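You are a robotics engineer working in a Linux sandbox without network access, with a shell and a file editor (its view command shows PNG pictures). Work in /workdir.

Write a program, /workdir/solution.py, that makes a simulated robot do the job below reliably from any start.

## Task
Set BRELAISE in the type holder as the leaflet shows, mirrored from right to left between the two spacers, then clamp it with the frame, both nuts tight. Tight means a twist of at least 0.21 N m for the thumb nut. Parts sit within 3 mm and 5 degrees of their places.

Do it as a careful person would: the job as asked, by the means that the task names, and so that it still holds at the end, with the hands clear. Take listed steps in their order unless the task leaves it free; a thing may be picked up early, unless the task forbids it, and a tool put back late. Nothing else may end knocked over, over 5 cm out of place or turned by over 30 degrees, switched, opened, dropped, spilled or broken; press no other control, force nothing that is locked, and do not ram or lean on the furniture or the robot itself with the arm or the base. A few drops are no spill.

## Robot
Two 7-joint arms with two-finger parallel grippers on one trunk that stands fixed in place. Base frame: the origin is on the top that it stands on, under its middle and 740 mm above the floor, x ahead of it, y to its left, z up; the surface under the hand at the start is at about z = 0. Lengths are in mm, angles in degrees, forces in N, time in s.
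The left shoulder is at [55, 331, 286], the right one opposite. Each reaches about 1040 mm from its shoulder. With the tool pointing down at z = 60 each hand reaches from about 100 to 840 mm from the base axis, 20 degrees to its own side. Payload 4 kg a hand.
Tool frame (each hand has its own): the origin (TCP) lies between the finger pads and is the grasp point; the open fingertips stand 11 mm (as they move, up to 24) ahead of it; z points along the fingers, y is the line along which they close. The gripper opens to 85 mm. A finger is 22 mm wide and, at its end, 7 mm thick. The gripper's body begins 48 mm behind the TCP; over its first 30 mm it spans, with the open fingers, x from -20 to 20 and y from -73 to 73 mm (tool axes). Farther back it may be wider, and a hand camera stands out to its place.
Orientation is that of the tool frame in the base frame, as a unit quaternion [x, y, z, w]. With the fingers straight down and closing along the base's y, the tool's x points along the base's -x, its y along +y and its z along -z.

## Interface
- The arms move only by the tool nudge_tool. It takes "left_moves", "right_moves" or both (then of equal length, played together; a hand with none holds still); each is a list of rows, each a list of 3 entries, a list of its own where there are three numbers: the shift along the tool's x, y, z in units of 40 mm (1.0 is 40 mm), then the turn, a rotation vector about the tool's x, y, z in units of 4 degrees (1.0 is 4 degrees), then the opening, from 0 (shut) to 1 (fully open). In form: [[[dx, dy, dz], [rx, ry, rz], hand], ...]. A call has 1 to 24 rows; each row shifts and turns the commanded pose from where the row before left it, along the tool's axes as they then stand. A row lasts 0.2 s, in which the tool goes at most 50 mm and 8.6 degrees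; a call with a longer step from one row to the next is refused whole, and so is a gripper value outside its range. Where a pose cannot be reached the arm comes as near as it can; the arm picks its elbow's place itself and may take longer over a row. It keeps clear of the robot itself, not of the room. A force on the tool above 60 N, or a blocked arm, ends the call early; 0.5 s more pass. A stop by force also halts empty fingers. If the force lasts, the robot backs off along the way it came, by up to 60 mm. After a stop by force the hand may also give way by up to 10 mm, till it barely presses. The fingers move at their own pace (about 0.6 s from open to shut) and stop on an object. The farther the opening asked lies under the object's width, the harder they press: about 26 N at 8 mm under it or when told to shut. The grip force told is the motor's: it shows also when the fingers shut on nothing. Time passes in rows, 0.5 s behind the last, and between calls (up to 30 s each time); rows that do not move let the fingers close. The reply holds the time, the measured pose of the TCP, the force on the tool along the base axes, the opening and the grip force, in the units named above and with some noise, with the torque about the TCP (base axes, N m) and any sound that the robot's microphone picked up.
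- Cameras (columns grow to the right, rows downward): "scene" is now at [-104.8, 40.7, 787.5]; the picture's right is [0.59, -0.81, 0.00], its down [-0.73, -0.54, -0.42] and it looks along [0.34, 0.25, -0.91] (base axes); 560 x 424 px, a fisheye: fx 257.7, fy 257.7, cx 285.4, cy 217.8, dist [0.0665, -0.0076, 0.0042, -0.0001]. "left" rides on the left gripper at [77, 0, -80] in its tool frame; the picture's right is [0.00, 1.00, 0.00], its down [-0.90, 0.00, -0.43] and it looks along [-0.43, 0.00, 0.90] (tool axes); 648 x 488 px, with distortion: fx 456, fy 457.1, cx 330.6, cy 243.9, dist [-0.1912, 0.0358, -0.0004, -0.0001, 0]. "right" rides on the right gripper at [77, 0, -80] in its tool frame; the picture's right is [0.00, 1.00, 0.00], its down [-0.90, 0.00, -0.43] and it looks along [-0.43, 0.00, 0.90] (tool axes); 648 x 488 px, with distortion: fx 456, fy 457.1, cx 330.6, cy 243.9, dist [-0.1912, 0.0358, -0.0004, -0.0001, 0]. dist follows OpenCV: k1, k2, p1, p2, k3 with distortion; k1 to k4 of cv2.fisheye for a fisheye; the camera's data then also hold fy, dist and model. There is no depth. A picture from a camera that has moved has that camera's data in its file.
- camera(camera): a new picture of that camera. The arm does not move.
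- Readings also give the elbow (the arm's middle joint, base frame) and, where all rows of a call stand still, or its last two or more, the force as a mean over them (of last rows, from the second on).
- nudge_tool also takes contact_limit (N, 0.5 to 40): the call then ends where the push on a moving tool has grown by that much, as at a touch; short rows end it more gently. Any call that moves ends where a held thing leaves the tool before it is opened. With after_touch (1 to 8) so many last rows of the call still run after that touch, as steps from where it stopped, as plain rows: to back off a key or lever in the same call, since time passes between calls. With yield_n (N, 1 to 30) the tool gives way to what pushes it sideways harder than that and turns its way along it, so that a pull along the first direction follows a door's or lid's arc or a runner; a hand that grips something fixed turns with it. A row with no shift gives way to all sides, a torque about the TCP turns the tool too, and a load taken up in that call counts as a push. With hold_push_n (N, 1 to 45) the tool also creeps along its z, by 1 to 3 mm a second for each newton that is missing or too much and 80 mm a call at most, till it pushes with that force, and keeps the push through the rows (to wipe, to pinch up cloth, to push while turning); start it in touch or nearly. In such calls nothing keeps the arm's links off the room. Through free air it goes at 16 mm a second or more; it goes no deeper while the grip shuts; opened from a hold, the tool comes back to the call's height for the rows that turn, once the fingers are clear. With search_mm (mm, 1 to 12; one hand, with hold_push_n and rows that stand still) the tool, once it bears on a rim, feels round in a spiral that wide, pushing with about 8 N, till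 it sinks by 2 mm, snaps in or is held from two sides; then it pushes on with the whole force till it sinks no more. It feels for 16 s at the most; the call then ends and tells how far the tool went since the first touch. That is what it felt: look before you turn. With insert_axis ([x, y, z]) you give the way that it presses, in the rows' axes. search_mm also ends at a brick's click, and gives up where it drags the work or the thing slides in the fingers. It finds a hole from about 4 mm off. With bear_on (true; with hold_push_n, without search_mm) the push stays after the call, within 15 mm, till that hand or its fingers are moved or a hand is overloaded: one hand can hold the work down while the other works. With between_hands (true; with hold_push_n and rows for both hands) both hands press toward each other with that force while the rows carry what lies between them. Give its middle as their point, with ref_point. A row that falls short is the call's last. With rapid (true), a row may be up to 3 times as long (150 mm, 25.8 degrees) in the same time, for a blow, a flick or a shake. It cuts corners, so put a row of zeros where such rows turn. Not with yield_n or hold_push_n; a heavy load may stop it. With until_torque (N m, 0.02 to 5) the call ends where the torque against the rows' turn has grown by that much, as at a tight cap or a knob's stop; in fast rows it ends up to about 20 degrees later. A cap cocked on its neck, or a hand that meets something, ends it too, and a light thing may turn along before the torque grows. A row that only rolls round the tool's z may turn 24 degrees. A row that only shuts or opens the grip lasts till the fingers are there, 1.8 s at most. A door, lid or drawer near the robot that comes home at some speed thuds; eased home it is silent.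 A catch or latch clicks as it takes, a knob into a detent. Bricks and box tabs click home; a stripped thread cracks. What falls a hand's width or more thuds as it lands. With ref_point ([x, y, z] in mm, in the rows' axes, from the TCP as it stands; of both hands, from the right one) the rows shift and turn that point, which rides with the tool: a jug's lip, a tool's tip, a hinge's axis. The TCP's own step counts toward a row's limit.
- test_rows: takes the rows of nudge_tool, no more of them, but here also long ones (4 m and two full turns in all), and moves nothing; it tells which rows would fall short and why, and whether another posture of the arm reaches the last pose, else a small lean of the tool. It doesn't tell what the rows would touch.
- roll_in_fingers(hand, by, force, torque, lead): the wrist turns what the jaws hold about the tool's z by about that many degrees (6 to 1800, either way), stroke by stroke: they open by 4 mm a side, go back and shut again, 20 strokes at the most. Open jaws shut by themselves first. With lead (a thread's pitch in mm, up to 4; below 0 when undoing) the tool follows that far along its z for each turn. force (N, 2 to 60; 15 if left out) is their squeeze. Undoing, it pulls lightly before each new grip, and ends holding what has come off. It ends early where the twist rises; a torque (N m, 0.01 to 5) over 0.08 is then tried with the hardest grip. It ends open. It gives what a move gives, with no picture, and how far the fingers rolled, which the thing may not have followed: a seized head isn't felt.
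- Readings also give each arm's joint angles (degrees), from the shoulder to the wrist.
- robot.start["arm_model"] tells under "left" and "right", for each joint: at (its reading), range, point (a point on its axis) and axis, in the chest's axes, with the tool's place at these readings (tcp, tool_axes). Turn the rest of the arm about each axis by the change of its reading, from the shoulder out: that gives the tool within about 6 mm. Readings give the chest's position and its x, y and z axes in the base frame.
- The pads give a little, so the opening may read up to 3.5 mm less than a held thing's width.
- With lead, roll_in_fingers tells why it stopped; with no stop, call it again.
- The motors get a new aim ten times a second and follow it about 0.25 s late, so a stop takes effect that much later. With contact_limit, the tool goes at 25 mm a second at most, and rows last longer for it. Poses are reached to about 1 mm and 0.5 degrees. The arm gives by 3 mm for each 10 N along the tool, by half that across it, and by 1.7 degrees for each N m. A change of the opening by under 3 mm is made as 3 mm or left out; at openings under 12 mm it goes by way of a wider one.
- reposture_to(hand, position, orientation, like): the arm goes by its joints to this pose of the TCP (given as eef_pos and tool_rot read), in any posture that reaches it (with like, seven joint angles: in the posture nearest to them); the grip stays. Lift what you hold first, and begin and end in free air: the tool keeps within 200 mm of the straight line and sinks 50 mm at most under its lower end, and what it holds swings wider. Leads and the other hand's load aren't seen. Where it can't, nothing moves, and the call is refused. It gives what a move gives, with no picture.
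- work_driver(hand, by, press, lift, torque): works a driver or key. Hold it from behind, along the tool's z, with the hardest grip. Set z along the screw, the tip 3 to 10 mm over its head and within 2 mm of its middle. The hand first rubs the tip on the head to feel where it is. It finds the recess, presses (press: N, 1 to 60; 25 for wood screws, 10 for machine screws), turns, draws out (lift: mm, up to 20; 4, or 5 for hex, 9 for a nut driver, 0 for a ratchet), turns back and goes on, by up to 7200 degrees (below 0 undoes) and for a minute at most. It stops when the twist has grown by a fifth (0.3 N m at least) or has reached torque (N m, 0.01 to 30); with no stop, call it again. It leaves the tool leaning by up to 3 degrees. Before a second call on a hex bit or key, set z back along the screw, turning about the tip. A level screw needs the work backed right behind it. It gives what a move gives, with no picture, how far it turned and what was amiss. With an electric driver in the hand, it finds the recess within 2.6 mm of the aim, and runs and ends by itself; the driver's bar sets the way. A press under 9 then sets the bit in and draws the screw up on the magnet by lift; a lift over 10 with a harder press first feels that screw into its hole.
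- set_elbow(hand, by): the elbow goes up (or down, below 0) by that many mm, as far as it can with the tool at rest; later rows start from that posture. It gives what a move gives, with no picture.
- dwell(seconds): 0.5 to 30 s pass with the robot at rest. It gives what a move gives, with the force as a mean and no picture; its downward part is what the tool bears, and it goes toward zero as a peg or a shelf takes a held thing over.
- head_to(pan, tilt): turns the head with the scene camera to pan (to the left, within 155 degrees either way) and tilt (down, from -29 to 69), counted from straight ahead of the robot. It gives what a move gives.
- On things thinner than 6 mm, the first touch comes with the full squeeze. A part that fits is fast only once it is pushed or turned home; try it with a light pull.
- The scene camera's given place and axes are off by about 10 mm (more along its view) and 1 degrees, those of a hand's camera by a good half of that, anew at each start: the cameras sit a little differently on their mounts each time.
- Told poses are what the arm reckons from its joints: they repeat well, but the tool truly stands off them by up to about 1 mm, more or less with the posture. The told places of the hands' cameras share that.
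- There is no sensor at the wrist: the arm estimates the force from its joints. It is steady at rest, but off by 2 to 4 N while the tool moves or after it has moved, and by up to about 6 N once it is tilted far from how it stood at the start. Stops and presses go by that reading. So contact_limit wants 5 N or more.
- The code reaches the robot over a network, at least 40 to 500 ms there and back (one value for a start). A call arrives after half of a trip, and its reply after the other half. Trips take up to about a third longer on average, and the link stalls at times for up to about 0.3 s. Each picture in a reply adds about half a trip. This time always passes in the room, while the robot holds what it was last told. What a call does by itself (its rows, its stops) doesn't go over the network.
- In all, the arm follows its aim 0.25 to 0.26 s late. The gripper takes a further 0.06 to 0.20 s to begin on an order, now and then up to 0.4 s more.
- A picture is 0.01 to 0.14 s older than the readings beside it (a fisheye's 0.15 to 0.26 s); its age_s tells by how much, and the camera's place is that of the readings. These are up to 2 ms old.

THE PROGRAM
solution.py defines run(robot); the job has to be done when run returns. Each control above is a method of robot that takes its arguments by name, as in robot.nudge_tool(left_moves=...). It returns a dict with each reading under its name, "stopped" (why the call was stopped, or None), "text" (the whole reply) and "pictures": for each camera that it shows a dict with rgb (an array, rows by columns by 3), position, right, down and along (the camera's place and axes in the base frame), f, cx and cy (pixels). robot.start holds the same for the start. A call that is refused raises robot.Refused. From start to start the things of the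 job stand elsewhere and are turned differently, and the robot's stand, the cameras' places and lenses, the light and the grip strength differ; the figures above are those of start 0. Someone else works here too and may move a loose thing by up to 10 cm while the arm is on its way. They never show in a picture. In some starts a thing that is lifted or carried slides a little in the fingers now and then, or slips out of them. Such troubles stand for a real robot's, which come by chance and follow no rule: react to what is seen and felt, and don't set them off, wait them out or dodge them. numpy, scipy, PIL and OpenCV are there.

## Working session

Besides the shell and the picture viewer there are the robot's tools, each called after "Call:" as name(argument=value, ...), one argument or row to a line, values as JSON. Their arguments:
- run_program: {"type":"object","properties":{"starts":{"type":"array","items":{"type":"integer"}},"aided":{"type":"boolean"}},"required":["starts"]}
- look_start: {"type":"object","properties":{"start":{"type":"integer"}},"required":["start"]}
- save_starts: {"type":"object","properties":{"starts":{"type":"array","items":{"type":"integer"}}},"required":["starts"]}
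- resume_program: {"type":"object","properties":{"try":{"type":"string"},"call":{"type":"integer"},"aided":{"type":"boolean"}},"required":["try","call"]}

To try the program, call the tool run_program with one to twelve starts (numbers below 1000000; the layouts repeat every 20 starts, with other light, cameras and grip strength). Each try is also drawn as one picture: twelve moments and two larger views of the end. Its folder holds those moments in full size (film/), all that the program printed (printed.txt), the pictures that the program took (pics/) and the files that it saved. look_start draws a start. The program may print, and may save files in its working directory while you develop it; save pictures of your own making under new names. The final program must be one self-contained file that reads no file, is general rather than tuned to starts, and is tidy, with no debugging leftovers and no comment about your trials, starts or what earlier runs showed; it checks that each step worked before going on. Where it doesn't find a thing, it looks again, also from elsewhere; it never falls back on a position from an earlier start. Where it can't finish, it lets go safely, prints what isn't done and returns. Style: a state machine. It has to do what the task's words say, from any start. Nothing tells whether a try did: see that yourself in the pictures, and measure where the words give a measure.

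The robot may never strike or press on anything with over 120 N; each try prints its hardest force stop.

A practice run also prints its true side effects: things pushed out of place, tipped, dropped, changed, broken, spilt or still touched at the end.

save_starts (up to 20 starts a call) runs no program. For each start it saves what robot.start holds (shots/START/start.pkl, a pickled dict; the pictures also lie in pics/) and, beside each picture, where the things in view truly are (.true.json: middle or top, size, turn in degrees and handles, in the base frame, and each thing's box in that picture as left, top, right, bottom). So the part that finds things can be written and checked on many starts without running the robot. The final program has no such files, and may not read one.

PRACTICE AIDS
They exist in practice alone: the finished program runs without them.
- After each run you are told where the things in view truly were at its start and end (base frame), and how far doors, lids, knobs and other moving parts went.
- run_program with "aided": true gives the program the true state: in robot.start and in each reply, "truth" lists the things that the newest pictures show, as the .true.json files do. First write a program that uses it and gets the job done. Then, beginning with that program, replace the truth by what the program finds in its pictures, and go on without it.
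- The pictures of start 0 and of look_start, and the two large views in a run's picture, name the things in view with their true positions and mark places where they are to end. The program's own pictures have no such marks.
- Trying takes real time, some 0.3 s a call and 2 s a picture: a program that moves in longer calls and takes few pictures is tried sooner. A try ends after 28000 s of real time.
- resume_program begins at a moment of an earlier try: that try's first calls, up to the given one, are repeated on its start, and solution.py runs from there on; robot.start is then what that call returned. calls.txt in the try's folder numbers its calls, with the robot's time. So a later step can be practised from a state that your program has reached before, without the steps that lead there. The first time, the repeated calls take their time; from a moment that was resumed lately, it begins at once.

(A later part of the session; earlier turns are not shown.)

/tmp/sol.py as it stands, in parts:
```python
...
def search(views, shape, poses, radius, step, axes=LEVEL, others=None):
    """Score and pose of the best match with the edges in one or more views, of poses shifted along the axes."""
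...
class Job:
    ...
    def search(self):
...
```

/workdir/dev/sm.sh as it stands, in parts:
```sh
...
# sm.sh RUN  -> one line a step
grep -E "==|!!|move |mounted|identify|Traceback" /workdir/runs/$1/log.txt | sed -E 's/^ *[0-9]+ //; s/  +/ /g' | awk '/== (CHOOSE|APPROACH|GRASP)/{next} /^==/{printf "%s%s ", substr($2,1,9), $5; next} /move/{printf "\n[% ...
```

Call:
run_program(
  starts=[0,1,2,6,7,9,10,11,12,17],
  aided=true,
)

```text
start 0: the program ran to its end; ended at 2444 s after 1220 calls; force stops 0; side effects: none; picture: runs/017_start0/film.png
truly, at the start (base frame, mm): type holder middle [225.0, 228.0, 22.0], turned -94.0 degrees; letter b block middle [232.0, 535.0, 16.0], turned 32.0 degrees; letter e block middle [301.0, 462.0, 16.0], turned -90.0 degrees; letter l block middle [1.0, 401.0, 12.0], turned 125.0 degrees; letter a block middle [301.0, 554.0, 16.0], turned -90.0 degrees; letter i block middle [181.0, 600.0, 12.0], turned -93.0 degrees; letter s block middle [131.0, 546.0, 12.0], turned 164.0 degrees; letter e block middle [301.0, 416.0, 16.0], turned -90.0 degrees; blank spacer middle [186.0, 456.0, 14.0], turned -99.0 degrees; clamp frame middle [190.0, -82.0, 19.0], turned -94.0 degrees; thumb nut middle [264.0, 19.0, 12.0], turned 53.0 degrees; thumb nut middle [261.0, -98.0, 12.0], turned -94.0 degrees; foil type leaflet middle [482.0, -101.0, 133.0], turned -97.0 degrees; face cloth middle [246.0, 716.0, 18.0], its own corners [[344.0, 804.0, 16.0], [155.0, 805.0, 7.0], [146.0, 653.0, 7.0], [344.0, 626.0, 11.0]], 39% lying open; face cloth tray middle [245.0, 715.0, 20.0], turned -90.0 degrees; letter t block middle [179.0, 508.0, 16.0], turned -90.0 degrees
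truly, at the end (base frame, mm): type holder middle [225.0, 228.0, 22.0], turned -94.0 degrees; letter b block middle [181.0, 170.0, 28.0], turned -94.0 degrees; letter r block middle [183.0, 188.0, 28.0], turned -94.0 degrees; letter e block middle [301.0, 462.0, 16.0], turned -90.0 degrees; letter l block middle [185.0, 223.0, 28.0], turned -94.0 degrees; letter a block middle [187.0, 241.0, 28.0], turned -94.0 degrees; letter i block middle [421.0, 260.0, 6.0], turned -150.0 degrees; letter e block middle [184.0, 206.0, 28.0], turned -94.0 degrees; blank spacer middle [215.0, 413.0, 14.0], turned -140.0 degrees; clamp frame middle [190.0, -82.0, 19.0], turned -94.0 degrees; thumb nut middle [264.0, 19.0, 12.0], turned 53.0 degrees; thumb nut middle [261.0, -98.0, 12.0], turned -94.0 degrees; face cloth middle [246.0, 716.0, 18.0], its own corners [[344.0, 804.0, 16.0], [155.0, 805.0, 7.0], [146.0, 653.0, 7.0], [344.0, 626.0, 11.0]], 39% lying open; face cloth tray middle [245.0, 715.0, 20.0], turned -90.0 degrees; brass type tray middle [240.0, 485.0, 6.0], turned -90.0 degrees; letter p block middle [240.0, 462.0, 16.0], turned -90.0 degrees
solution.py:2048: RuntimeWarning: invalid value encountered in arccos
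  slants = np.degrees(np.arccos(-sights[:, 2]))
SET_BLOCK: the left hand was stopped: injected drop
GRASP: the fingers missed the letter R
GRASP: the fingers missed the letter R
SET_BLOCK: the right hand was stopped: injected drop
SET_BLOCK: the right hand was stopped: injected drop
SET_BLOCK: the right hand was stopped: injected drop
SET_DOWN: the left hand was stopped: out of reach
SET_DOWN: the left hand was stopped: out of reach
Not done: the letter I isn't mounted
Not done: the letter S isn't mounted
Not done: the letter E isn't mounted
Not done: the spacer isn't mounted
Not done: the frame isn't mounted
Not done: the nut isn't mounted
Not done: the nut isn't mounted

start 1: the program ran to its end; ended at 736 s after 245 calls; force stops 0; side effects: none; picture: runs/017_start1/film.png
truly, at the start (base frame, mm): type holder middle [264.0, -186.0, 22.0], turned -85.0 degrees; letter b block middle [181.0, 16.0, 12.0], turned -177.0 degrees; letter r block middle [306.0, 11.0, 16.0], turned -117.0 degrees; letter e block middle [351.0, 62.0, 16.0], turned -90.0 degrees; letter l block middle [306.0, 107.0, 16.0], turned 22.0 degrees; letter a block middle [357.0, 126.0, 16.0], turned 89.0 degrees; letter i block middle [290.0, 154.0, 16.0], turned -90.0 degrees; letter s block middle [216.0, 164.0, 16.0], turned 150.0 degrees; letter e block middle [351.0, 16.0, 16.0], turned -90.0 degrees; blank spacer middle [229.0, 62.0, 14.0], turned -90.0 degrees; blank spacer middle [229.0, 16.0, 14.0], turned -90.0 degrees; clamp frame middle [242.0, -467.0, 19.0], turned -90.0 degrees; thumb nut middle [313.0, -397.0, 12.0], turned -90.0 degrees; thumb nut middle [313.0, -477.0, 12.0], turned -90.0 degrees; foil type leaflet middle [505.0, -465.0,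 133.0], turned -87.0 degrees; type clamp tray middle [270.0, -467.0, 8.0], turned -90.0 degrees
truly, at the end (base frame, mm): type holder middle [264.0, -186.0, 22.0], turned -85.0 degrees; letter b block middle [388.0, -210.0, 9.0], turned -5.0 degrees; letter r block middle [306.0, 11.0, 16.0], turned -117.0 degrees; letter e block middle [351.0, 62.0, 16.0], turned -90.0 degrees; letter l block middle [306.0, 107.0, 16.0], turned 22.0 degrees; letter a block middle [357.0, 126.0, 16.0], turned 89.0 degrees; letter i block middle [290.0, 154.0, 16.0], turned -90.0 degrees; letter s block middle [216.0, 164.0, 16.0], turned 150.0 degrees; letter e block middle [351.0, 16.0, 16.0], turned -90.0 degrees; blank spacer middle [232.0, -265.0, 26.0], turned -85.0 degrees; blank spacer middle [259.0, 20.0, 14.0], turned -88.0 degrees; clamp frame middle [242.0, -467.0, 19.0], turned -90.0 degrees; thumb nut middle [313.0, -397.0, 12.0], turned -90.0 degrees; thumb nut middle [313.0, -477.0, 12.0], turned -90.0 degrees; type clamp tray middle [270.0, -467.0, 8.0], turned -90.0 degrees
solution.py:2048: RuntimeWarning: invalid value encountered in arccos
  slants = np.degrees(np.arccos(-sights[:, 2]))
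SET_BLOCK: the left hand was stopped: injected drop
SET_DOWN: the right hand was stopped: out of reach
SET_DOWN: the right hand was stopped: out of reach
SET_DOWN: the right hand was stopped: out of reach
SET_DOWN: the right hand was stopped: out of reach
SET_DOWN: the right hand was stopped: out of reach
SET_DOWN: the right hand was stopped: stopped (right hand): the held thing left the tool; the commanded pose is now the measured one
SET_DOWN: the right hand was stopped: out of reach
SET_DOWN: the right hand was stopped: out of reach
SET_DOWN: the right hand was stopped: out of reach
SET_DOWN: the right hand was stopped: out of reach
SET_DOWN: the right hand was stopped: out of reach
SET_DOWN: the block has slipped out of the fingers
Not done: the letter B isn't mounted
Not done: the letter R isn't mounted
Not done: the letter E isn't mounted
Not done: the letter L isn't mounted
Not done: the letter A isn't mounted
Not done: the letter I isn't mounted
Not done: the letter S isn't mounted
Not done: the letter E isn't mounted
Not done: the spacer isn't mounted
Not done: the frame isn't mounted
Not done: the nut isn't mounted
Not done: the nut isn't mounted

start 2: the program ran to its end; ended at 1192 s after 475 calls; force stops 0; side effects: none; picture: runs/017_start2/film.png
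truly, at the start (base frame, mm): type holder middle [229.0, -182.0, 22.0], turned -88.0 degrees; letter b block middle [185.0, -29.0, 12.0], turned 92.0 degrees; letter r block middle [228.0, 11.0, 16.0], turned -79.0 degrees; letter e block middle [301.0, 62.0, 16.0], turned -90.0 degrees; letter l block middle [240.0, 108.0, 16.0], turned -90.0 degrees; letter a block middle [301.0, 154.0, 16.0], turned -90.0 degrees; letter i block middle [280.0, 104.0, 16.0], turned -27.0 degrees; letter s block middle [194.0, 159.0, 16.0], turned 83.0 degrees; letter e block middle [301.0, 16.0, 16.0], turned -90.0 degrees; blank spacer middle [179.0, 62.0, 14.0], turned -90.0 degrees; blank spacer middle [179.0, 16.0, 14.0], turned -90.0 degrees; clamp frame middle [192.0, -467.0, 19.0], turned -90.0 degrees; thumb nut middle [265.0, -388.0, 12.0], turned -177.0 degrees; thumb nut middle [263.0, -477.0, 12.0], turned -90.0 degrees; foil type leaflet middle [469.0, -520.0, 133.0], turned -94.0 degrees; type clamp tray middle [220.0, -467.0, 8.0], turned -90.0 degrees
truly, at the end (base frame, mm): type holder middle [229.0, -182.0, 22.0], turned -88.0 degrees; letter b block middle [192.0, -244.0, 28.0], turned -88.0 degrees; letter r block middle [192.0, -225.0, 28.0], turned -88.0 degrees; letter e block middle [191.0, -207.0, 28.0], turned -88.0 degrees; letter l block middle [190.0, -191.0, 28.0], turned -88.0 degrees; letter a block middle [190.0, -172.0, 28.0], turned -88.0 degrees; blank spacer middle [193.0, -260.0, 26.0], turned -88.0 degrees; clamp frame middle [190.0, -178.0, 47.0], turned 92.0 degrees; thumb nut middle [265.0, -388.0, 12.0], turned -177.0 degrees; thumb nut middle [263.0, -477.0, 12.0], turned -90.0 degrees; type clamp tray middle [220.0, -467.0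, 8.0], turned -90.0 degrees; foil type leaflet middle [469.0, -520.0, 133.0], turned -94.0 degrees
solution.py:2048: RuntimeWarning: invalid value encountered in arccos
  slants = np.degrees(np.arccos(-sights[:, 2]))
SET_BLOCK: the left hand was stopped: injected drop
SET_BLOCK: the left hand was stopped: injected drop
SET_BLOCK: the left hand was stopped: injected drop
SET_BLOCK: the left hand was stopped: injected drop
SET_BLOCK: the left hand was stopped: injected drop
LAY_FRAME: the right hand was stopped: injected drop
LAY_FRAME: the frame doesn't go down
SET_DOWN: there is no room to set down the frame
SET_DOWN: there is no room to set down the frame
SET_DOWN: there is no room to set down the frame
SET_DOWN: there is no room to set down the frame
SET_DOWN: there is no room to set down the frame
SET_DOWN: there is no room to set down the frame
SET_DOWN: there is no room to set down the frame
SET_DOWN: there is no room to set down the frame
SET_DOWN: there is no room to set down the frame
SET_DOWN: there is no room to set down the frame
SET_DOWN: there is no room to set down the frame
SET_DOWN: there is no room to set down the frame
Not done: the frame isn't mounted
Not done: the nut isn't mounted
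Not done: the nut isn't mounted

start 6: the program ran to its end; ended at 2509 s after 733 calls; force stops 0; side effects: none; picture: runs/017_start6/film.png
truly, at the start (base frame, mm): type holder middle [248.0, -190.0, 22.0], turned -90.0 degrees; letter b block middle [301.0, 108.0, 16.0], turned -90.0 degrees; letter r block middle [283.0, 52.0, 16.0], turned 88.0 degrees; letter e block middle [128.0, -17.0, 12.0], turned 104.0 degrees; letter l block middle [212.0, 195.0, 12.0], turned 95.0 degrees; letter a block middle [301.0, 154.0, 16.0], turned -90.0 degrees; letter i block middle [130.0, 107.0, 12.0], turned -92.0 degrees; letter s block middle [179.0, 154.0, 16.0], turned -90.0 degrees; letter e block middle [255.0, 9.0, 16.0], turned -14.0 degrees; blank spacer middle [179.0, 62.0, 14.0], turned -90.0 degrees; blank spacer middle [179.0, 16.0, 14.0], turned -90.0 degrees; clamp frame middle [192.0, -467.0, 19.0], turned -90.0 degrees; thumb nut middle [263.0, -397.0, 12.0], turned -90.0 degrees; thumb nut middle [263.0, -477.0, 12.0], turned -90.0 degrees; foil type leaflet middle [505.0, -427.0, 133.0], turned -98.0 degrees; letter p block middle [240.0, 62.0, 16.0], turned -90.0 degrees
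truly, at the end (base frame, mm): type holder middle [248.0, -190.0, 22.0], turned -90.0 degrees; letter b block middle [209.0, -251.0, 28.0], turned -90.0 degrees; letter r block middle [209.0, -232.0, 28.0], turned -90.0 degrees; letter e block middle [401.0, -96.0, 9.0], turned 153.0 degrees; letter l block middle [212.0, 195.0, 12.0], turned 95.0 degrees; letter a block middle [301.0, 154.0, 16.0], turned -90.0 degrees; letter i block middle [130.0, 107.0, 12.0], turned -92.0 degrees; letter s block middle [179.0, 154.0, 16.0], turned -90.0 degrees; letter e block middle [211.0, -207.0, 32.0], turned -90.0 degrees; blank spacer middle [179.0, 62.0, 14.0], turned -90.0 degrees; blank spacer middle [209.0, -267.0, 26.0], turned -90.0 degrees; clamp frame middle [192.0, -467.0, 19.0], turned -90.0 degrees; thumb nut middle [263.0, -397.0, 12.0], turned -90.0 degrees; thumb nut middle [263.0, -477.0, 12.0], turned -90.0 degrees; type clamp tray middle [220.0, -467.0, 8.0], turned -90.0 degrees
solution.py:2048: RuntimeWarning: invalid value encountered in arccos
  slants = np.degrees(np.arccos(-sights[:, 2]))
SET_BLOCK: the left hand was stopped: injected drop
GRASP: the left hand was stopped: stopped in row 5 (left hand): the held thing left the tool; the commanded pose is now the measured one
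SET_BLOCK: the left hand was stopped: injected drop
STUDY: no camera gets a look there
STUDY: no camera gets a look there
SET_BLOCK: the left hand was stopped: injected drop
SET_BLOCK: the left hand was stopped: something is in its way
SET_BLOCK: the left hand was stopped: something is in its way
SET_BLOCK: the left hand was stopped: something is in its way
SET_BLOCK: the left hand was stopped: injected drop
INSPECT: no camera gets a look there
INSPECT: no camera gets a look there
INSPECT: no camera gets a look there
INSPECT: no camera gets a look there
INSPECT: no camera gets a look there
INSPECT: no camera gets a look there
INSPECT: no camera gets a look there
INSPECT: no camera gets a look there
Not done: the letter E isn't mounted
Not done: the letter L isn't mounted
Not done: the letter A isn't mounted
Not done: the letter I isn't mounted
Not done: the letter S isn't mounted
Not done: the letter E isn't mounted
Not done: the spacer isn't mounted
Not done: the frame isn't mounted
Not done: the nut isn't mounted
Not done: the nut isn't mounted

start 7: the program ran to its end; ended at 750 s after 290 calls; force stops 0; side effects: none; picture: runs/017_start7/film.png
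truly, at the start (base frame, mm): type holder middle [273.0, -137.0, 22.0], turned -94.0 degrees; letter b block middle [337.0, 173.0, 16.0], turned -89.0 degrees; letter r block middle [278.0, 79.0, 16.0], turned -89.0 degrees; letter e block middle [338.0, 127.0, 16.0], turned -89.0 degrees; letter l block middle [276.0, 171.0, 16.0], turned -89.0 degrees; letter a block middle [336.0, 219.0, 16.0], turned -89.0 degrees; letter i block middle [275.0, 217.0, 16.0], turned -89.0 degrees; letter s block middle [359.0, 24.0, 12.0], turned -93.0 degrees; letter e block middle [339.0, 81.0, 16.0], turned -89.0 degrees; blank spacer middle [216.0, 124.0, 14.0], turned -89.0 degrees; blank spacer middle [217.0, 78.0, 14.0], turned -89.0 degrees; clamp frame middle [242.0, -417.0, 19.0], turned -90.0 degrees; thumb nut middle [299.0, -345.0, 12.0], turned -94.0 degrees; thumb nut middle [313.0, -427.0, 12.0], turned -90.0 degrees; letter p block middle [277.0, 125.0, 16.0], turned -89.0 degrees; brass type tray middle [277.0, 148.0, 6.0], turned -89.0 degrees
truly, at the end (base frame, mm): type holder middle [273.0, -137.0, 22.0], turned -94.0 degrees; letter b block middle [230.0, -195.0, 28.0], turned -94.0 degrees; letter r block middle [231.0, -176.0, 28.0], turned -94.0 degrees; letter e block middle [338.0, 127.0, 16.0], turned -89.0 degrees; letter l block middle [234.0, -142.0, 28.0], turned -94.0 degrees; letter a block middle [235.0, -124.0, 28.0], turned -94.0 degrees; letter s block middle [391.0, -61.0, 9.0], turned 107.0 degrees; letter e block middle [232.0, -158.0, 28.0], turned -94.0 degrees; blank spacer middle [216.0, 124.0, 14.0], turned -89.0 degrees; blank spacer middle [229.0, -211.0, 26.0], turned -94.0 degrees; clamp frame middle [242.0, -417.0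, 19.0], turned -90.0 degrees; thumb nut middle [299.0, -345.0, 12.0], turned -94.0 degrees; thumb nut middle [313.0, -427.0, 12.0], turned -90.0 degrees; type clamp tray middle [270.0, -417.0, 8.0], turned -90.0 degrees
solution.py:2048: RuntimeWarning: invalid value encountered in arccos
  slants = np.degrees(np.arccos(-sights[:, 2]))
SET_BLOCK: the left hand was stopped: injected drop
SET_BLOCK: the right hand was stopped: injected drop
SET_BLOCK: the right hand was stopped: injected drop
CHOOSE: no hand can take the letter I where it lies
CHOOSE: no hand can take the letter I where it lies
CHOOSE: no hand can take the letter I where it lies
CHOOSE: no hand can take the letter I where it lies
CHOOSE: no hand can take the letter I where it lies
CHOOSE: no hand can take the letter I where it lies
CHOOSE: no hand can take the letter I where it lies
CHOOSE: no hand can take the letter I where it lies
CHOOSE: no hand can take the letter I where it lies
CHOOSE: no hand can take the letter I where it lies
CHOOSE: no hand can take the letter I where it lies
CHOOSE: no hand can take the letter I where it lies
Not done: the letter S isn't mounted
Not done: the letter E isn't mounted
Not done: the spacer isn't mounted
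Not done: the frame isn't mounted
Not done: the nut isn't mounted
Not done: the nut isn't mounted

start 9: the program ran to its end; ended at 1194 s after 479 calls; force stops 0; side effects: none; picture: runs/017_start9/film.png
truly, at the start (base frame, mm): type holder middle [270.0, -137.0, 22.0], turned -87.0 degrees; letter b block middle [333.0, 158.0, 16.0], turned 159.0 degrees; letter r block middle [281.0, 72.0, 16.0], turned -88.0 degrees; letter e block middle [275.0, 205.0, 16.0], turned 86.0 degrees; letter l block middle [278.0, 164.0, 16.0], turned -88.0 degrees; letter a block middle [338.0, 212.0, 16.0], turned -88.0 degrees; letter i block middle [309.0, 25.0, 12.0], turned 94.0 degrees; letter s block middle [216.0, 208.0, 16.0], turned -88.0 degrees; letter e block middle [342.0, 74.0, 16.0], turned -88.0 degrees; blank spacer middle [219.0, 116.0, 14.0], turned -88.0 degrees; blank spacer middle [220.0, 70.0, 14.0], turned -88.0 degrees; clamp frame middle [242.0, -417.0, 19.0], turned -90.0 degrees; thumb nut middle [318.0, -302.0, 12.0], turned -159.0 degrees; thumb nut middle [313.0, -427.0, 12.0], turned -90.0 degrees; foil type leaflet middle [469.0, -390.0, 133.0], turned -90.0 degrees; letter p block middle [280.0, 118.0, 16.0], turned -88.0 degrees
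truly, at the end (base frame, mm): type holder middle [270.0, -137.0, 22.0], turned -87.0 degrees; letter b block middle [235.0, -200.0, 28.0], turned -87.0 degrees; letter r block middle [234.0, -182.0, 28.0], turned -87.0 degrees; letter e block middle [228.0, -80.0, 28.0], turned -87.0 degrees; letter l block middle [232.0, -147.0, 28.0], turned -87.0 degrees; letter a block middle [230.0, -129.0, 28.0], turned -87.0 degrees; letter s block middle [229.0, -97.0, 28.0], turned -87.0 degrees; letter e block middle [233.0, -164.0, 28.0], turned -87.0 degrees; blank spacer middle [227.0, -65.0, 26.0], turned -87.0 degrees; blank spacer middle [236.0, -216.0, 26.0], turned -87.0 degrees; clamp frame middle [241.0, -377.0, 15.0], turned -65.0 degrees; thumb nut middle [318.0, -302.0, 12.0], turned -159.0 degrees; thumb nut middle [310.0, -429.0, 15.0], turned -89.0 degrees; type clamp tray middle [270.0, -417.0, 8.0], turned -90.0 degrees
solution.py:2048: RuntimeWarning: invalid value encountered in arccos
  slants = np.degrees(np.arccos(-sights[:, 2]))
SET_BLOCK: the left hand was stopped: injected drop
SET_BLOCK: the left hand was stopped: injected drop
GRASP: the left hand was stopped: stopped in row 5 (left hand): the held thing left the tool; the commanded pose is now the measured one
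GRASP: the right hand was stopped: stopped in row 5 (right hand): the held thing left the tool; the commanded pose is now the measured one
GRASP: the fingers missed the letter L
LAY_FRAME: the right hand was stopped: injected drop
CHOOSE: no hand can take the frame where it lies
CHOOSE: no hand can take the frame where it lies
CHOOSE: no hand can take the frame where it lies
CHOOSE: no hand can take the frame where it lies
CHOOSE: no hand can take the frame where it lies
CHOOSE: no hand can take the frame where it lies
CHOOSE: no hand can take the frame where it lies
CHOOSE: no hand can take the frame where it lies
CHOOSE: no hand can take the frame where it lies
CHOOSE: no hand can take the frame where it lies
CHOOSE: no hand can take the frame where it lies
Not done: the frame isn't mounted
Not done: the nut isn't mounted
Not done: the nut isn't mounted

start 10: the program ran to its end; ended at 1955 s after 1036 calls; force stops 0; side effects: none; picture: runs/017_start10/film.png
truly, at the start (base frame, mm): type holder middle [271.0, -160.0, 22.0], turned -91.0 degrees; letter b block middle [301.0, 108.0, 16.0], turned -90.0 degrees; letter r block middle [240.0, 16.0, 16.0], turned -90.0 degrees; letter e block middle [301.0, 62.0, 16.0], turned -90.0 degrees; letter l block middle [232.0, 161.0, 16.0], turned 20.0 degrees; letter a block middle [301.0, 154.0, 16.0], turned -90.0 degrees; letter i block middle [138.0, 195.0, 12.0], turned 111.0 degrees; letter s block middle [229.0, 108.0, 16.0], turned 35.0 degrees; letter e block middle [301.0, 16.0, 16.0], turned -90.0 degrees; blank spacer middle [165.0, 68.0, 14.0], turned 43.0 degrees; blank spacer middle [179.0, 16.0, 14.0], turned -90.0 degrees; clamp frame middle [192.0, -467.0, 19.0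], turned -90.0 degrees; thumb nut middle [264.0, -381.0, 12.0], turned -17.0 degrees; thumb nut middle [263.0, -477.0, 12.0], turned -90.0 degrees; foil type leaflet middle [497.0, -446.0, 133.0], turned -81.0 degrees; letter p block middle [240.0, 62.0, 16.0], turned -90.0 degrees
truly, at the end (base frame, mm): type holder middle [271.0, -160.0, 22.0], turned -91.0 degrees; letter b block middle [231.0, -220.0, 28.0], turned -91.0 degrees; letter r block middle [232.0, -201.0, 28.0], turned -91.0 degrees; letter e block middle [232.0, -184.0, 28.0], turned -91.0 degrees; letter l block middle [418.0, 19.0, 8.0], turned -161.0 degrees; letter a block middle [301.0, 154.0, 16.0], turned -90.0 degrees; letter i block middle [138.0, 195.0, 12.0], turned 111.0 degrees; letter s block middle [229.0, 108.0, 16.0], turned 32.0 degrees; letter e block middle [396.0, -79.0, 14.0], turned 76.0 degrees; blank spacer middle [165.0, 68.0, 14.0], turned 42.0 degrees; clamp frame middle [192.0, -467.0, 19.0], turned -90.0 degrees; thumb nut middle [264.0, -381.0, 12.0], turned -17.0 degrees; thumb nut middle [263.0, -477.0, 12.0], turned -90.0 degrees; type clamp tray middle [220.0, -467.0, 8.0], turned -90.0 degrees
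solution.py:2048: RuntimeWarning: invalid value encountered in arccos
  slants = np.degrees(np.arccos(-sights[:, 2]))
SET_BLOCK: the left hand was stopped: injected drop
SET_BLOCK: the left hand was stopped: injected drop
SET_BLOCK: the left hand was stopped: injected drop
SET_BLOCK: the left hand was stopped: injected drop
GRASP: the left hand was stopped: stopped in row 5 (left hand): the held thing left the tool; the commanded pose is now the measured one
GRASP: the left hand was stopped: stopped in row 4 (left hand): the held thing left the tool; the commanded pose is now the measured one
APPROACH: the left hand was stopped: something is in its way
GRASP: the left hand was stopped: something is in its way
Not done: the letter L isn't mounted
Not done: the letter A isn't mounted
Not done: the letter I isn't mounted
Not done: the letter S isn't mounted
Not done: the letter E isn't mounted
Not done: the spacer isn't mounted
Not done: the frame isn't mounted
Not done: the nut isn't mounted
Not done: the nut isn't mounted

start 11: the program ran to its end; ended at 2369 s after 708 calls; force stops 0; side effects: none; picture: runs/017_start11/film.png
truly, at the start (base frame, mm): type holder middle [237.0, 25.0, 22.0], turned -94.0 degrees; letter b block middle [283.0, 317.0, 16.0], turned -84.0 degrees; letter r block middle [233.0, 219.0, 16.0], turned -84.0 degrees; letter e block middle [288.0, 271.0, 16.0], turned -84.0 degrees; letter l block middle [222.0, 310.0, 16.0], turned -84.0 degrees; letter a block middle [263.0, 367.0, 16.0], turned -166.0 degrees; letter i block middle [217.0, 356.0, 16.0], turned -84.0 degrees; letter s block middle [156.0, 349.0, 16.0], turned -84.0 degrees; letter e block middle [293.0, 226.0, 16.0], turned -84.0 degrees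; blank spacer middle [167.0, 258.0, 14.0], turned -84.0 degrees; blank spacer middle [172.0, 212.0, 14.0], turned -84.0 degrees; clamp frame middle [192.0, -267.0, 19.0], turned -90.0 degrees; thumb nut middle [256.0, -160.0, 12.0], turned -161.0 degrees; thumb nut middle [263.0, -277.0, 12.0], turned -90.0 degrees; face cloth middle [246.0, 516.0, 18.0], its own corners [[344.0, 604.0, 16.0], [155.0, 605.0, 7.0], [146.0, 453.0, 7.0], [344.0, 426.0, 11.0]], 39% lying open; face cloth tray middle [245.0, 515.0, 20.0], turned -90.0 degrees
truly, at the end (base frame, mm): type holder middle [237.0, 25.0, 22.0], turned -94.0 degrees; letter b block middle [194.0, -33.0, 28.0], turned -94.0 degrees; letter r block middle [195.0, -15.0, 28.0], turned -94.0 degrees; letter e block middle [197.0, 3.0, 28.0], turned -94.0 degrees; letter l block middle [198.0, 20.0, 28.0], turned -94.0 degrees; letter a block middle [200.0, 38.0, 28.0], turned -94.0 degrees; letter s block middle [204.0, 73.0, 32.0], turned -94.0 degrees; letter e block middle [385.0, 80.0, 12.0], turned -60.0 degrees; blank spacer middle [167.0, 258.0, 14.0], turned -84.0 degrees; blank spacer middle [192.0, -49.0, 26.0], turned -94.0 degrees; clamp frame middle [192.0, -267.0, 19.0], turned -90.0 degrees; thumb nut middle [256.0, -160.0, 12.0], turned -161.0 degrees; thumb nut middle [263.0, -277.0, 12.0], turned -90.0 degrees; face cloth middle [246.0, 516.0, 18.0], its own corners [[344.0, 604.0, 16.0], [155.0, 605.0, 7.0], [146.0, 453.0, 7.0], [344.0, 426.0, 11.0]], 39% lying open; face cloth tray middle [245.0, 515.0, 20.0], turned -90.0 degrees
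solution.py:2048: RuntimeWarning: invalid value encountered in arccos
  slants = np.degrees(np.arccos(-sights[:, 2]))
SET_BLOCK: the right hand was stopped: injected drop
SET_BLOCK: the right hand was stopped: injected drop
SET_BLOCK: the right hand was stopped: injected drop
SET_BLOCK: the right hand was stopped: injected drop
SET_BLOCK: the right hand was stopped: injected drop
GRASP: the fingers met something beside the letter E
GRASP: the fingers met something beside the letter E
SEARCH: no clear way for the right hand
SEARCH: no clear way for the left hand
SEARCH: no clear way for the left hand
SET_BLOCK: the right hand was stopped: injected drop
CHOOSE: no hand can take the letter I where it lies
CHOOSE: no hand can take the letter I where it lies
CHOOSE: no hand can take the letter I where it lies
CHOOSE: no hand can take the letter I where it lies
CHOOSE: no hand can take the letter I where it lies
CHOOSE: no hand can take the letter I where it lies
CHOOSE: no hand can take the letter I where it lies
CHOOSE: no hand can take the letter I where it lies
CHOOSE: no hand can take the letter I where it lies
CHOOSE: no hand can take the letter I where it lies
CHOOSE: no hand can take the letter I where it lies
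CHOOSE: no hand can take the letter I where it lies
Not done: the letter S isn't mounted
Not done: the letter E isn't mounted
Not done: the spacer isn't mounted
Not done: the frame isn't mounted
Not done: the nut isn't mounted
Not done: the nut isn't mounted

start 12: the program ran to its end; ended at 1576 s after 923 calls; force stops 0; side effects: none; picture: runs/017_start12/film.png
truly, at the start (base frame, mm): type holder middle [223.0, 126.0, 22.0], turned 98.0 degrees; letter b block middle [300.0, 406.0, 16.0], turned -94.0 degrees; letter r block middle [233.0, 318.0, 16.0], turned -94.0 degrees; letter e block middle [297.0, 361.0, 16.0], turned -94.0 degrees; letter l block middle [239.0, 410.0, 16.0], turned -94.0 degrees; letter a block middle [302.0, 452.0, 16.0], turned -94.0 degrees; letter i block middle [241.0, 456.0, 16.0], turned -94.0 degrees; letter e block middle [294.0, 315.0, 16.0], turned -94.0 degrees; blank spacer middle [175.0, 368.0, 14.0], turned -94.0 degrees; blank spacer middle [172.0, 322.0, 14.0], turned -94.0 degrees; clamp frame middle [192.0, -167.0, 19.0], turned -90.0 degrees; thumb nut middle [263.0, -97.0, 12.0], turned -90.0 degrees; thumb nut middle [263.0, -177.0, 12.0], turned -90.0 degrees; letter p block middle [236.0, 364.0, 16.0], turned -94.0 degrees; foil type leaflet middle [507.0, -195.0, 133.0], turned -104.0 degrees; brass type tray middle [237.0, 387.0, 6.0], turned -94.0 degrees
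truly, at the end (base frame, mm): type holder middle [223.0, 126.0, 22.0], turned 98.0 degrees; letter b block middle [382.0, 200.0, 14.0], turned -150.0 degrees; letter r block middle [233.0, 318.0, 16.0], turned -94.0 degrees; letter e block middle [297.0, 361.0, 16.0], turned -94.0 degrees; letter l block middle [239.0, 410.0, 16.0], turned -94.0 degrees; letter a block middle [302.0, 452.0, 16.0], turned -94.0 degrees; letter i block middle [241.0, 456.0, 16.0], turned -94.0 degrees; letter e block middle [294.0, 315.0, 16.0], turned -94.0 degrees; blank spacer middle [251.0, 208.0, 26.0], turned -82.0 degrees; blank spacer middle [172.0, 322.0, 14.0], turned -94.0 degrees; clamp frame middle [192.0, -167.0, 19.0], turned -90.0 degrees; thumb nut middle [263.0, -97.0, 12.0], turned -90.0 degrees; thumb nut middle [263.0, -177.0, 12.0], turned -90.0 degrees; face cloth middle [246.0, 616.0, 18.0], its own corners [[344.0, 704.0, 16.0], [155.0, 705.0, 7.0], [146.0, 553.0, 7.0], [344.0, 526.0, 11.0]], 39% lying open; face cloth tray middle [245.0, 615.0, 20.0], turned -90.0 degrees; letter t block middle [178.0, 414.0, 16.0], turned -94.0 degrees
solution.py:2048: RuntimeWarning: invalid value encountered in arccos
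  slants = np.degrees(np.arccos(-sights[:, 2]))
SET_BLOCK: the left hand was stopped: injected drop
Not done: the letter B isn't mounted
Not done: the letter R isn't mounted
Not done: the letter E isn't mounted
Not done: the letter L isn't mounted
Not done: the letter A isn't mounted
Not done: the letter I isn't mounted
Not done: the letter S isn't mounted
Not done: the letter E isn't mounted
Not done: the spacer isn't mounted
Not done: the frame isn't mounted
Not done: the nut isn't mounted
Not done: the nut isn't mounted

start 17: the program ran to its end; ended at 1495 s after 505 calls; force stops 0; side effects: none; picture: runs/017_start17/film.png
truly, at the start (base frame, mm): type holder middle [261.0, -152.0, 22.0], turned 5.0 degrees; letter b block middle [351.0, 158.0, 16.0], turned -90.0 degrees; letter r block middle [290.0, 66.0, 16.0], turned -90.0 degrees; letter e block middle [181.0, 152.0, 12.0], turned -7.0 degrees; letter l block middle [271.0, 168.0, 16.0], turned 157.0 degrees; letter a block middle [351.0, 204.0, 16.0], turned -90.0 degrees; letter i block middle [290.0, 204.0, 16.0], turned -90.0 degrees; letter s block middle [229.0, 204.0, 16.0], turned -90.0 degrees; letter e block middle [351.0, 66.0, 16.0], turned -90.0 degrees; blank spacer middle [229.0, 112.0, 14.0], turned -90.0 degrees; blank spacer middle [229.0, 66.0, 14.0], turned -90.0 degrees; clamp frame middle [243.0, -406.0, 19.0], turned -85.0 degrees; thumb nut middle [308.0, -330.0, 12.0], turned -85.0 degrees; thumb nut middle [314.0, -410.0, 12.0], turned -85.0 degrees; foil type leaflet middle [493.0, -506.0, 133.0], turned -90.0 degrees; letter p block middle [290.0, 112.0, 16.0], turned -90.0 degrees
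truly, at the end (base frame, mm): type holder middle [261.0, -152.0, 22.0], turned 5.0 degrees; letter b block middle [325.0, -186.0, 28.0], turned 5.0 degrees; letter r block middle [306.0, -188.0, 28.0], turned 5.0 degrees; letter e block middle [181.0, 152.0, 12.0], turned -7.0 degrees; letter l block middle [272.0, -191.0, 28.0], turned 5.0 degrees; letter a block middle [254.0, -192.0, 28.0], turned 5.0 degrees; letter i block middle [237.0, -194.0, 28.0], turned -175.0 degrees; letter s block middle [289.0, -120.0, 9.0], turned -86.0 degrees; letter e block middle [288.0, -189.0, 28.0], turned 5.0 degrees; blank spacer middle [229.0, 112.0, 14.0], turned -90.0 degrees; blank spacer middle [341.0, -185.0, 26.0], turned -175.0 degrees; clamp frame middle [243.0, -406.0, 19.0], turned -85.0 degrees; thumb nut middle [308.0, -330.0, 12.0], turned -85.0 degrees; thumb nut middle [314.0, -410.0, 12.0], turned -85.0 degrees; type clamp tray middle [271.0, -403.0, 8.0], turned -85.0 degrees
solution.py:2048: RuntimeWarning: invalid value encountered in arccos
  slants = np.degrees(np.arccos(-sights[:, 2]))
SET_BLOCK: the left hand was stopped: injected drop
SET_BLOCK: the left hand was stopped: injected drop
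SET_BLOCK: the left hand was stopped: injected drop
SET_BLOCK: the left hand was stopped: injected drop
SET_BLOCK: the left hand was stopped: injected drop
GRASP: the left hand was stopped: stopped in row 5 (left hand): the held thing left the tool; the commanded pose is now the measured one
SET_BLOCK: the left hand was stopped: injected drop
CHOOSE: no hand can take the letter I where it lies
CHOOSE: no hand can take the letter I where it lies
CHOOSE: no hand can take the letter I where it lies
CHOOSE: no hand can take the letter I where it lies
CHOOSE: no hand can take the letter I where it lies
CHOOSE: no hand can take the letter I where it lies
CHOOSE: no hand can take the letter I where it lies
CHOOSE: no hand can take the letter I where it lies
CHOOSE: no hand can take the letter I where it lies
CHOOSE: no hand can take the letter I where it lies
Not done: the letter S isn't mounted
Not done: the letter E isn't mounted
Not done: the spacer isn't mounted
Not done: the frame isn't mounted
Not done: the nut isn't mounted
Not done: the nut isn't mounted
```

```bash
cd /workdir/dev; for s in 12 1; do grep -E "identify|move |!!" ../runs/017_start$s/log.txt | sed -E 's/^ *[0-9]+ +//; s/  +/ /g' | cut -c1-150 | head -14; echo; done
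```

```text
identify 1 [172. 320. 4.] -> spacer14 [172 322 14] tilt 0 TRUE [('blank sp', [172.0, 322.0, 14.0], 0)] 30s
identify 1 [174. 368. 4.] -> spacer14 [175 367 14] tilt 0 TRUE [('blank sp', [175.0, 368.0, 14.0], 0)] 2s
move left spacer [174.7 367.34 14.01] yaw 86 mounts False tilt 27 open 27 cost 139
move right spacer [379.37 220.68 10. ] yaw 59 mounts True tilt 0 open 37 cost 30
move left B [299.59 405.26 15.55] yaw -94 mounts True tilt 8 open 37 cost 74
!! INJECT drop
!! Trouble the left hand was stopped: injected drop
identify 12 [262. 132. 22.] -> None TRUE [] 45s
identify 1 [295. 246. 0.] -> block17 [299 250 13] tilt 105 TRUE [('letter b', [299.0, 249.0, 14.0], 105)] 3s
identify 1 [242. 457. 4.] -> None TRUE [('letter i', [241.0, 456.0, 16.0], 0)] 25s
move left block [297.95 249.5 13.11] yaw -149 mounts False tilt 12 open 30 cost 124
move left block [380.38 199.24 13.84] yaw -150 mounts False tilt 3 open 30 cost 115
move left block [380.64 200.12 13.84] yaw -150 mounts False tilt 3 open 30 cost 115
move left block [380.85 199.66 13.84] yaw -149 mounts False tilt 3 open 30 cost 115

identify 1 [228. 63. 4.] -> spacer14 [229 62 14] tilt 0 TRUE [('blank sp', [229.0, 62.0, 14.0], 0)] 3s
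move left spacer [229.16 62.26 13.97] yaw -90 mounts True tilt 0 open 37 cost 7
move left B [180.5 16.47 11.49] yaw -178 mounts True tilt 16 open 37 cost 62
!! INJECT drop
!! Trouble the left hand was stopped: injected drop
identify 12 [ 225. -189. 22.] -> block17 [218 -118 27] tilt 179 TRUE [('letter b', [219.0, -117.0, 28.0], 180)] 49s
move right block [ 218.44 -117.68 27.01] yaw -76 mounts False tilt 37 open 43 cost 200
!! Trouble the right hand was stopped: out of reach
!! Trouble the right hand was stopped: out of reach
!! Trouble the right hand was stopped: out of reach
!! Trouble the right hand was stopped: out of reach
!! Trouble the right hand was stopped: out of reach
!! Trouble the right hand was stopped: stopped (right hand): the held thing left the tool; the commanded pose is now the measured one
identify 12 [ 225. -189. 22.] -> None TRUE [] 86s
```

```bash
cd /workdir/dev; cat > idstat.py <<'E'
import re,sys,glob,numpy as np
ok=0;none=0;T=[]
for d in sorted(glob.glob('../runs/%s_start*'%sys.argv[1])):
    n=0
    for l in open(d+'/log.txt'):
        m=re.search(r'#(\d+)',l)
        if m: n=int(m.group(1))
        if ' identify ' not in l: continue
        l=re.sub(r'\s+',' ',l.split(' identify ')[1]); t=int(re.search(r'(\d+)s $',l).group(1)); T.append(t)
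        r=re.search(r'-> (\w+)[\d.]* \[(.*?)\] tilt (\d+)',l); q=re.search(r"TRUE \[\('(.*?)', \[(.*?)\], (\d+)",l)
        if not r and not q: none+=1; continue
        if r and q:
            a=np.array(r.group(2).split(),float); b=np.array(q.group(2).split(','),float)
            if np.linalg.norm(a-b)<2.6 and abs(int(r.group(3))-int(q.group(3)))<6: ok+=1; continue
        print(d[-7:],n,l[:150])
print('ok',ok,'none',none,'time',sum(T),len(T))
E
python idstat.py 017
```

```text
_start0 320 12 [186. 231. 22.] -> None TRUE [('letter l', [185.0, 223.0, 28.0], 0)] 72s 
_start0 339 12 [186. 231. 22.] -> None TRUE [('letter l', [185.0, 223.0, 28.0], 0)] 64s 
_start0 404 12 [185. 231. 22.] -> None TRUE [('letter l', [185.0, 223.0, 28.0], 0)] 50s 
_start1 143 1 [317. -20. 0.] -> block12.5 [315 -26 18] tilt 101 TRUE [('letter b', [315.0, -24.0, 16.0], 101)] 21s 
start10 91 1 [243. -22. 0.] -> None TRUE [('letter r', [242.0, -41.0, 38.0], 0)] 25s 
start10 205 12 [ 232. -160. 22.] -> None TRUE [('letter e', [232.0, -184.0, 28.0], 0)] 62s 
start10 332 1 [302. 151. 4.] -> None TRUE [('letter a', [301.0, 154.0, 16.0], 0)] 12s 
start10 623 12 [ 231. -160. 22.] -> None TRUE [('letter e', [232.0, -184.0, 28.0], 0)] 29s 
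start11 127 12 [198. 27. 22.] -> None TRUE [('letter r', [199.0, 6.0, 33.0], 25)] 88s 
start11 207 12 [198. 27. 22.] -> None TRUE [('letter e', [197.0, 21.0, 32.0], 22)] 69s 
start11 226 12 [198. 27. 22.] -> None TRUE [('letter e', [198.0, 7.0, 32.0], 22)] 44s 
start11 397 1 [255. -6. 0.] -> spacer14 [242 -16 19] tilt 134 TRUE [] 18s 
start11 667 12 [198. 27. 22.] -> None TRUE [('letter e', [197.0, 3.0, 28.0], 0)] 22s 
start12 116 1 [242. 457. 4.] -> None TRUE [('letter i', [241.0, 456.0, 16.0], 0)] 25s 
start17 133 1 [354. 211. 4.] -> None TRUE [('letter a', [351.0, 204.0, 16.0], 0)] 22s 
start17 253 1 [291. 48. 4.] -> spacer14 [294 53 24] tilt 135 TRUE [] 41s 
start17 387 12 [ 264. -192. 22.] -> None TRUE [('letter l', [272.0, -191.0, 28.0], 0)] 32s 
start17 452 12 [ 265. -191. 22.] -> None TRUE [('letter l', [272.0, -191.0, 28.0], 0)] 35s 
start17 477 12 [ 265. -191. 22.] -> None TRUE [('letter l', [272.0, -191.0, 28.0], 0)] 29s 
_start2 72 12 [ 190. -183. 22.] -> block17 [194 -181 31] tilt 103 TRUE [('letter b', [194.0, -181.0, 31.0], 110)] 101s 
_start2 226 12 [ 190. -183. 22.] -> None TRUE [('letter e', [191.0, -207.0, 28.0], 0)] 74s 
_start2 275 12 [ 190. -183. 22.] -> None TRUE [('letter e', [191.0, -207.0, 28.0], 0)] 62s 
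_start6 101 1 [ 256. -140. 0.] -> None TRUE [('letter r', [259.0, -138.0, 17.0], 21)] 11s 
_start6 117 1 [ 263. -138. 0.] -> block12.5 [260 -141 19] tilt 19 TRUE [('letter r', [259.0, -138.0, 17.0], 21)] 45s 
_start6 439 1 [ 264. -225. 0.] -> spacer14 [259 -224 21] tilt 140 TRUE [] 11s 
_start6 470 1 [ 186. -328. 4.] -> spacer14 [193 -325 26] tilt 136 TRUE [] 11s 
_start6 496 1 [ 153. -319. 4.] -> spacer14 [164 -310 28] tilt 91 TRUE [] 9s 
_start6 542 1 [ 267. -315. 0.] -> spacer14 [256 -309 32] tilt 159 TRUE [] 8s 
_start6 642 12 [ 209. -190. 22.] -> None TRUE [('letter e', [205.0, -208.0, 33.0], 29)] 16s 
_start7 132 12 [ 234. -134. 22.] -> None TRUE [('letter l', [234.0, -135.0, 28.0], 0)] 65s 
_start7 208 12 [ 234. -134. 22.] -> None TRUE [('letter l', [234.0, -142.0, 28.0], 0)] 59s 
_start7 258 12 [ 234. -134. 22.] -> None TRUE [('letter l', [234.0, -142.0, 28.0], 0)] 73s 
_start9 152 12 [ 231. -140. 22.] -> None TRUE [('letter e', [232.0, -164.0, 28.0], 0)] 57s 
ok 37 none 76 time 4308 146
```

```bash
cd /workdir/dev; for s in 6 9 10 17; do grep -E -B12 "Trouble.*held thing left" ../runs/017_start$s/log.txt | grep -E "move |nudge . [15] |contact_limit" | sed -E 's/^ *[0-9]+ +//; s/ J \[[^]]*\]//; s/  +/ /g' | cut -c1-120 | grep -v contact_limit; echo; done; echo; grep -h "held thing left" ../runs/01[56]_*/log.txt | grep nudge | sed -E 's/^ *[0-9]+ +//; s/ J \[[^]]*\]//; s/  +/ /g' | cut -c1-110
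```

```text
move left R [341.43 -98.91 11.45] yaw -45 mounts True tilt 0 open 37 cost 0
#137 t403 nudge l 1 [339.2, -96.8, 34.4] F [1.4, -0.3, -0.3] w 24.0 
#138 t404 nudge l 5 [339.1, -96.5, 88.3] F [0.0, -1.3, 0.1] w 0.0 STOP stopped in row 5 (left hand): the held thing left

move left block [380. -40. 6.25] yaw -120 mounts False tilt 0 open 36 cost 115
#252 t615 nudge l 1 [379.6, -39.7, 83.5] F [-0.7, -0.4, -1.3] w 35.6 
#256 t622 nudge l 1 [380.2, -40.2, 27.9] F [-0.2, -1.0, 2.4] w 23.2 
#257 t624 nudge l 5 [379.9, -39.8, 84.3] F [0.7, -0.1, 0.5] w 0.0 STOP stopped in row 5 (left hand): the held thing left
move right E [274.69 204.77 15.53] yaw 86 mounts True tilt 0 open 37 cost 16
#353 t873 nudge r 1 [274.5, 201.1, 39.6] F [1.1, 0.4, -1.4] w 24.0 
#354 t875 nudge r 5 [274.1, 201.8, 89.7] F [1.3, 1.3, -1.8] w 0.0 STOP stopped in row 5 (right hand): the held thing lef

move left block [399.66 -80.1 8.5 ] yaw -0 mounts False tilt 0 open 36 cost 110
#302 t721 nudge l 1 [399.6, -80.5, 84.2] F [0.1, -0.3, -0.9] w 35.1 
#306 t727 nudge l 1 [399.6, -80.7, 29.0] F [-0.3, -1.2, 0.6] w 23.3 
#307 t729 nudge l 5 [399.3, -80.9, 85.0] F [-0.7, -0.8, 0.4] w 0.0 STOP stopped in row 5 (left hand): the held thing lef
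move left block [398.61 -78.65 13.84] yaw 60 mounts False tilt 3 open 30 cost 114
#607 t1234 nudge l 1 [393.8, -75.4, 86.8] F [-0.3, 0.3, -0.3] w 28.5 
#611 t1240 nudge l 1 [395.3, -77.0, 30.9] F [0.4, 0.8, 2.0] w 16.6 
#612 t1241 nudge l 5 [396.3, -77.3, 73.8] F [-0.2, 0.1, -0.1] w 0.0 STOP stopped in row 4 (left hand): the held thing le

move left block [360.35 -59.66 8.5 ] yaw -35 mounts False tilt 0 open 36 cost 110
#426 t1193 nudge l 1 [360.5, -59.5, 83.6] F [1.5, 0.7, -0.3] w 35.5 
#430 t1199 nudge l 1 [360.6, -59.0, 28.2] F [1.8, -1.1, 0.3] w 23.0 
#431 t1201 nudge l 5 [360.4, -58.7, 83.7] F [0.6, 0.1, -1.0] w 0.0 STOP stopped in row 5 (left hand): the held thing lef


#67 t136 nudge l 10 [227.1, -217.3, 90.6] F [0.3, 1.3, 0.3] w 0.0 STOP stopped in row 10 (left hand): the held
#149 t291 nudge l 5 [378.8, -119.2, 81.1] F [1.3, 2.5, -0.6] w 0.0 STOP stopped in row 5 (left hand): the held
#264 t555 nudge r 5 [300.8, 116.2, 83.9] F [0.8, -1.7, 0.5] w 0.0 STOP stopped in row 5 (right hand): the held
#108 t198 nudge l 24 {'contact_limit': 8} [217.0, -208.0, 218.9] F [0.3, 0.8, 1.2] w 0.0 STOP stopped in row 2
```

```bash
cd /workdir/dev; grep -m3 -B7 "Trouble the right hand was stopped: out of reach" ../runs/017_start1/log.txt | sed -E 's/^ *[0-9]+ +//; s/  +/ /g' | cut -c1-330 | grep -v "camera\|holder" | head -14;  grep -m1 -B4 "Trouble the left hand was stopped: out of reach" ../runs/017_start0/log.txt | sed -E 's/^ *[0-9]+ +//; s/  +/ /g' | cut -c1-330 | grep -v "camera\|holder"
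```

```text
== SET_DOWN step 1 @77
#78 t219 reposture r 0 [321.9, -130.6, 96.0] F [0.7, 1.8, -0.7] w 30.0 J [78, 42, 1, 122, 53, 58, -85] 
#79 t224 reposture r 0 [356.5, -93.5, 82.1] F [0.2, 3.8, 2.6] w 30.0 J [99, 48, 27, 133, 80, 34, -174] 
#80 t225 reposture r 0 [356.5, -93.7, 82.2] F [0.5, 3.7, 2.9] w 30.0 J [99, 48, 27, 133, 80, 34, -174] 
#82 t228 nudge r 3 [356.7, -93.8, 75.8] F [0.4, 1.4, 0.7] w 30.0 J [104, 51, 34, 134, 79, 28, -174] ["right hand out of reach, approached as far as the arm can: row 1 (row 1: the arm would meet the robot's body; short by 8.0 mm and 0.0 degrees)"]
!! Trouble the right hand was stopped: out of reach
--
== SET_DOWN step 1 @87
#88 t249 reposture r 0 [387.4, -156.4, 183.0] F [1.6, 0.5, -0.1] w 30.0 J [60, 28, 0, 113, 44, 65, -93] 
#89 t254 reposture r 0 [356.3, -93.4, 82.0] F [1.5, 3.0, 1.0] w 30.0 J [99, 48, 27, 134, 80, 34, -175] 
#90 t255 reposture r 0 [356.3, -93.4, 82.1] F [1.3, 3.1, 0.8] w 30.0 J [99, 48, 27, 134, 80, 34, -175] 
#92 t258 nudge r 4 [356.6, -93.6, 75.7] F [1.0, 2.5, 0.6] w 30.0 J [104, 51, 33, 134, 79, 28, -175] ["right hand out of reach, approached as far as the arm can: row 1 (row 1: the arm would meet the robot's body; short by 4.0 mm and 0.0 degrees)"]
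!! Trouble the right hand was stopped: out of reach
--
#423 t1248 reposture l 0 [263.7, 240.4, 196.2] F [1.2, 1.0, -0.4] w 30.1 J [-6, 19, 0, 119, -21, 73, 89] 
#424 t1257 reposture l 0 [336.9, 197.9, 154.7] F [1.3, 1.9, -0.2] w 30.1 J [-22, 33, 0, 131, -56, 62, -45] 
#425 reposture_to REFUSED it found no way there; nothing moved
#426 reposture_to REFUSED it found no way there; nothing moved
!! Trouble the left hand was stopped: out of reach
```

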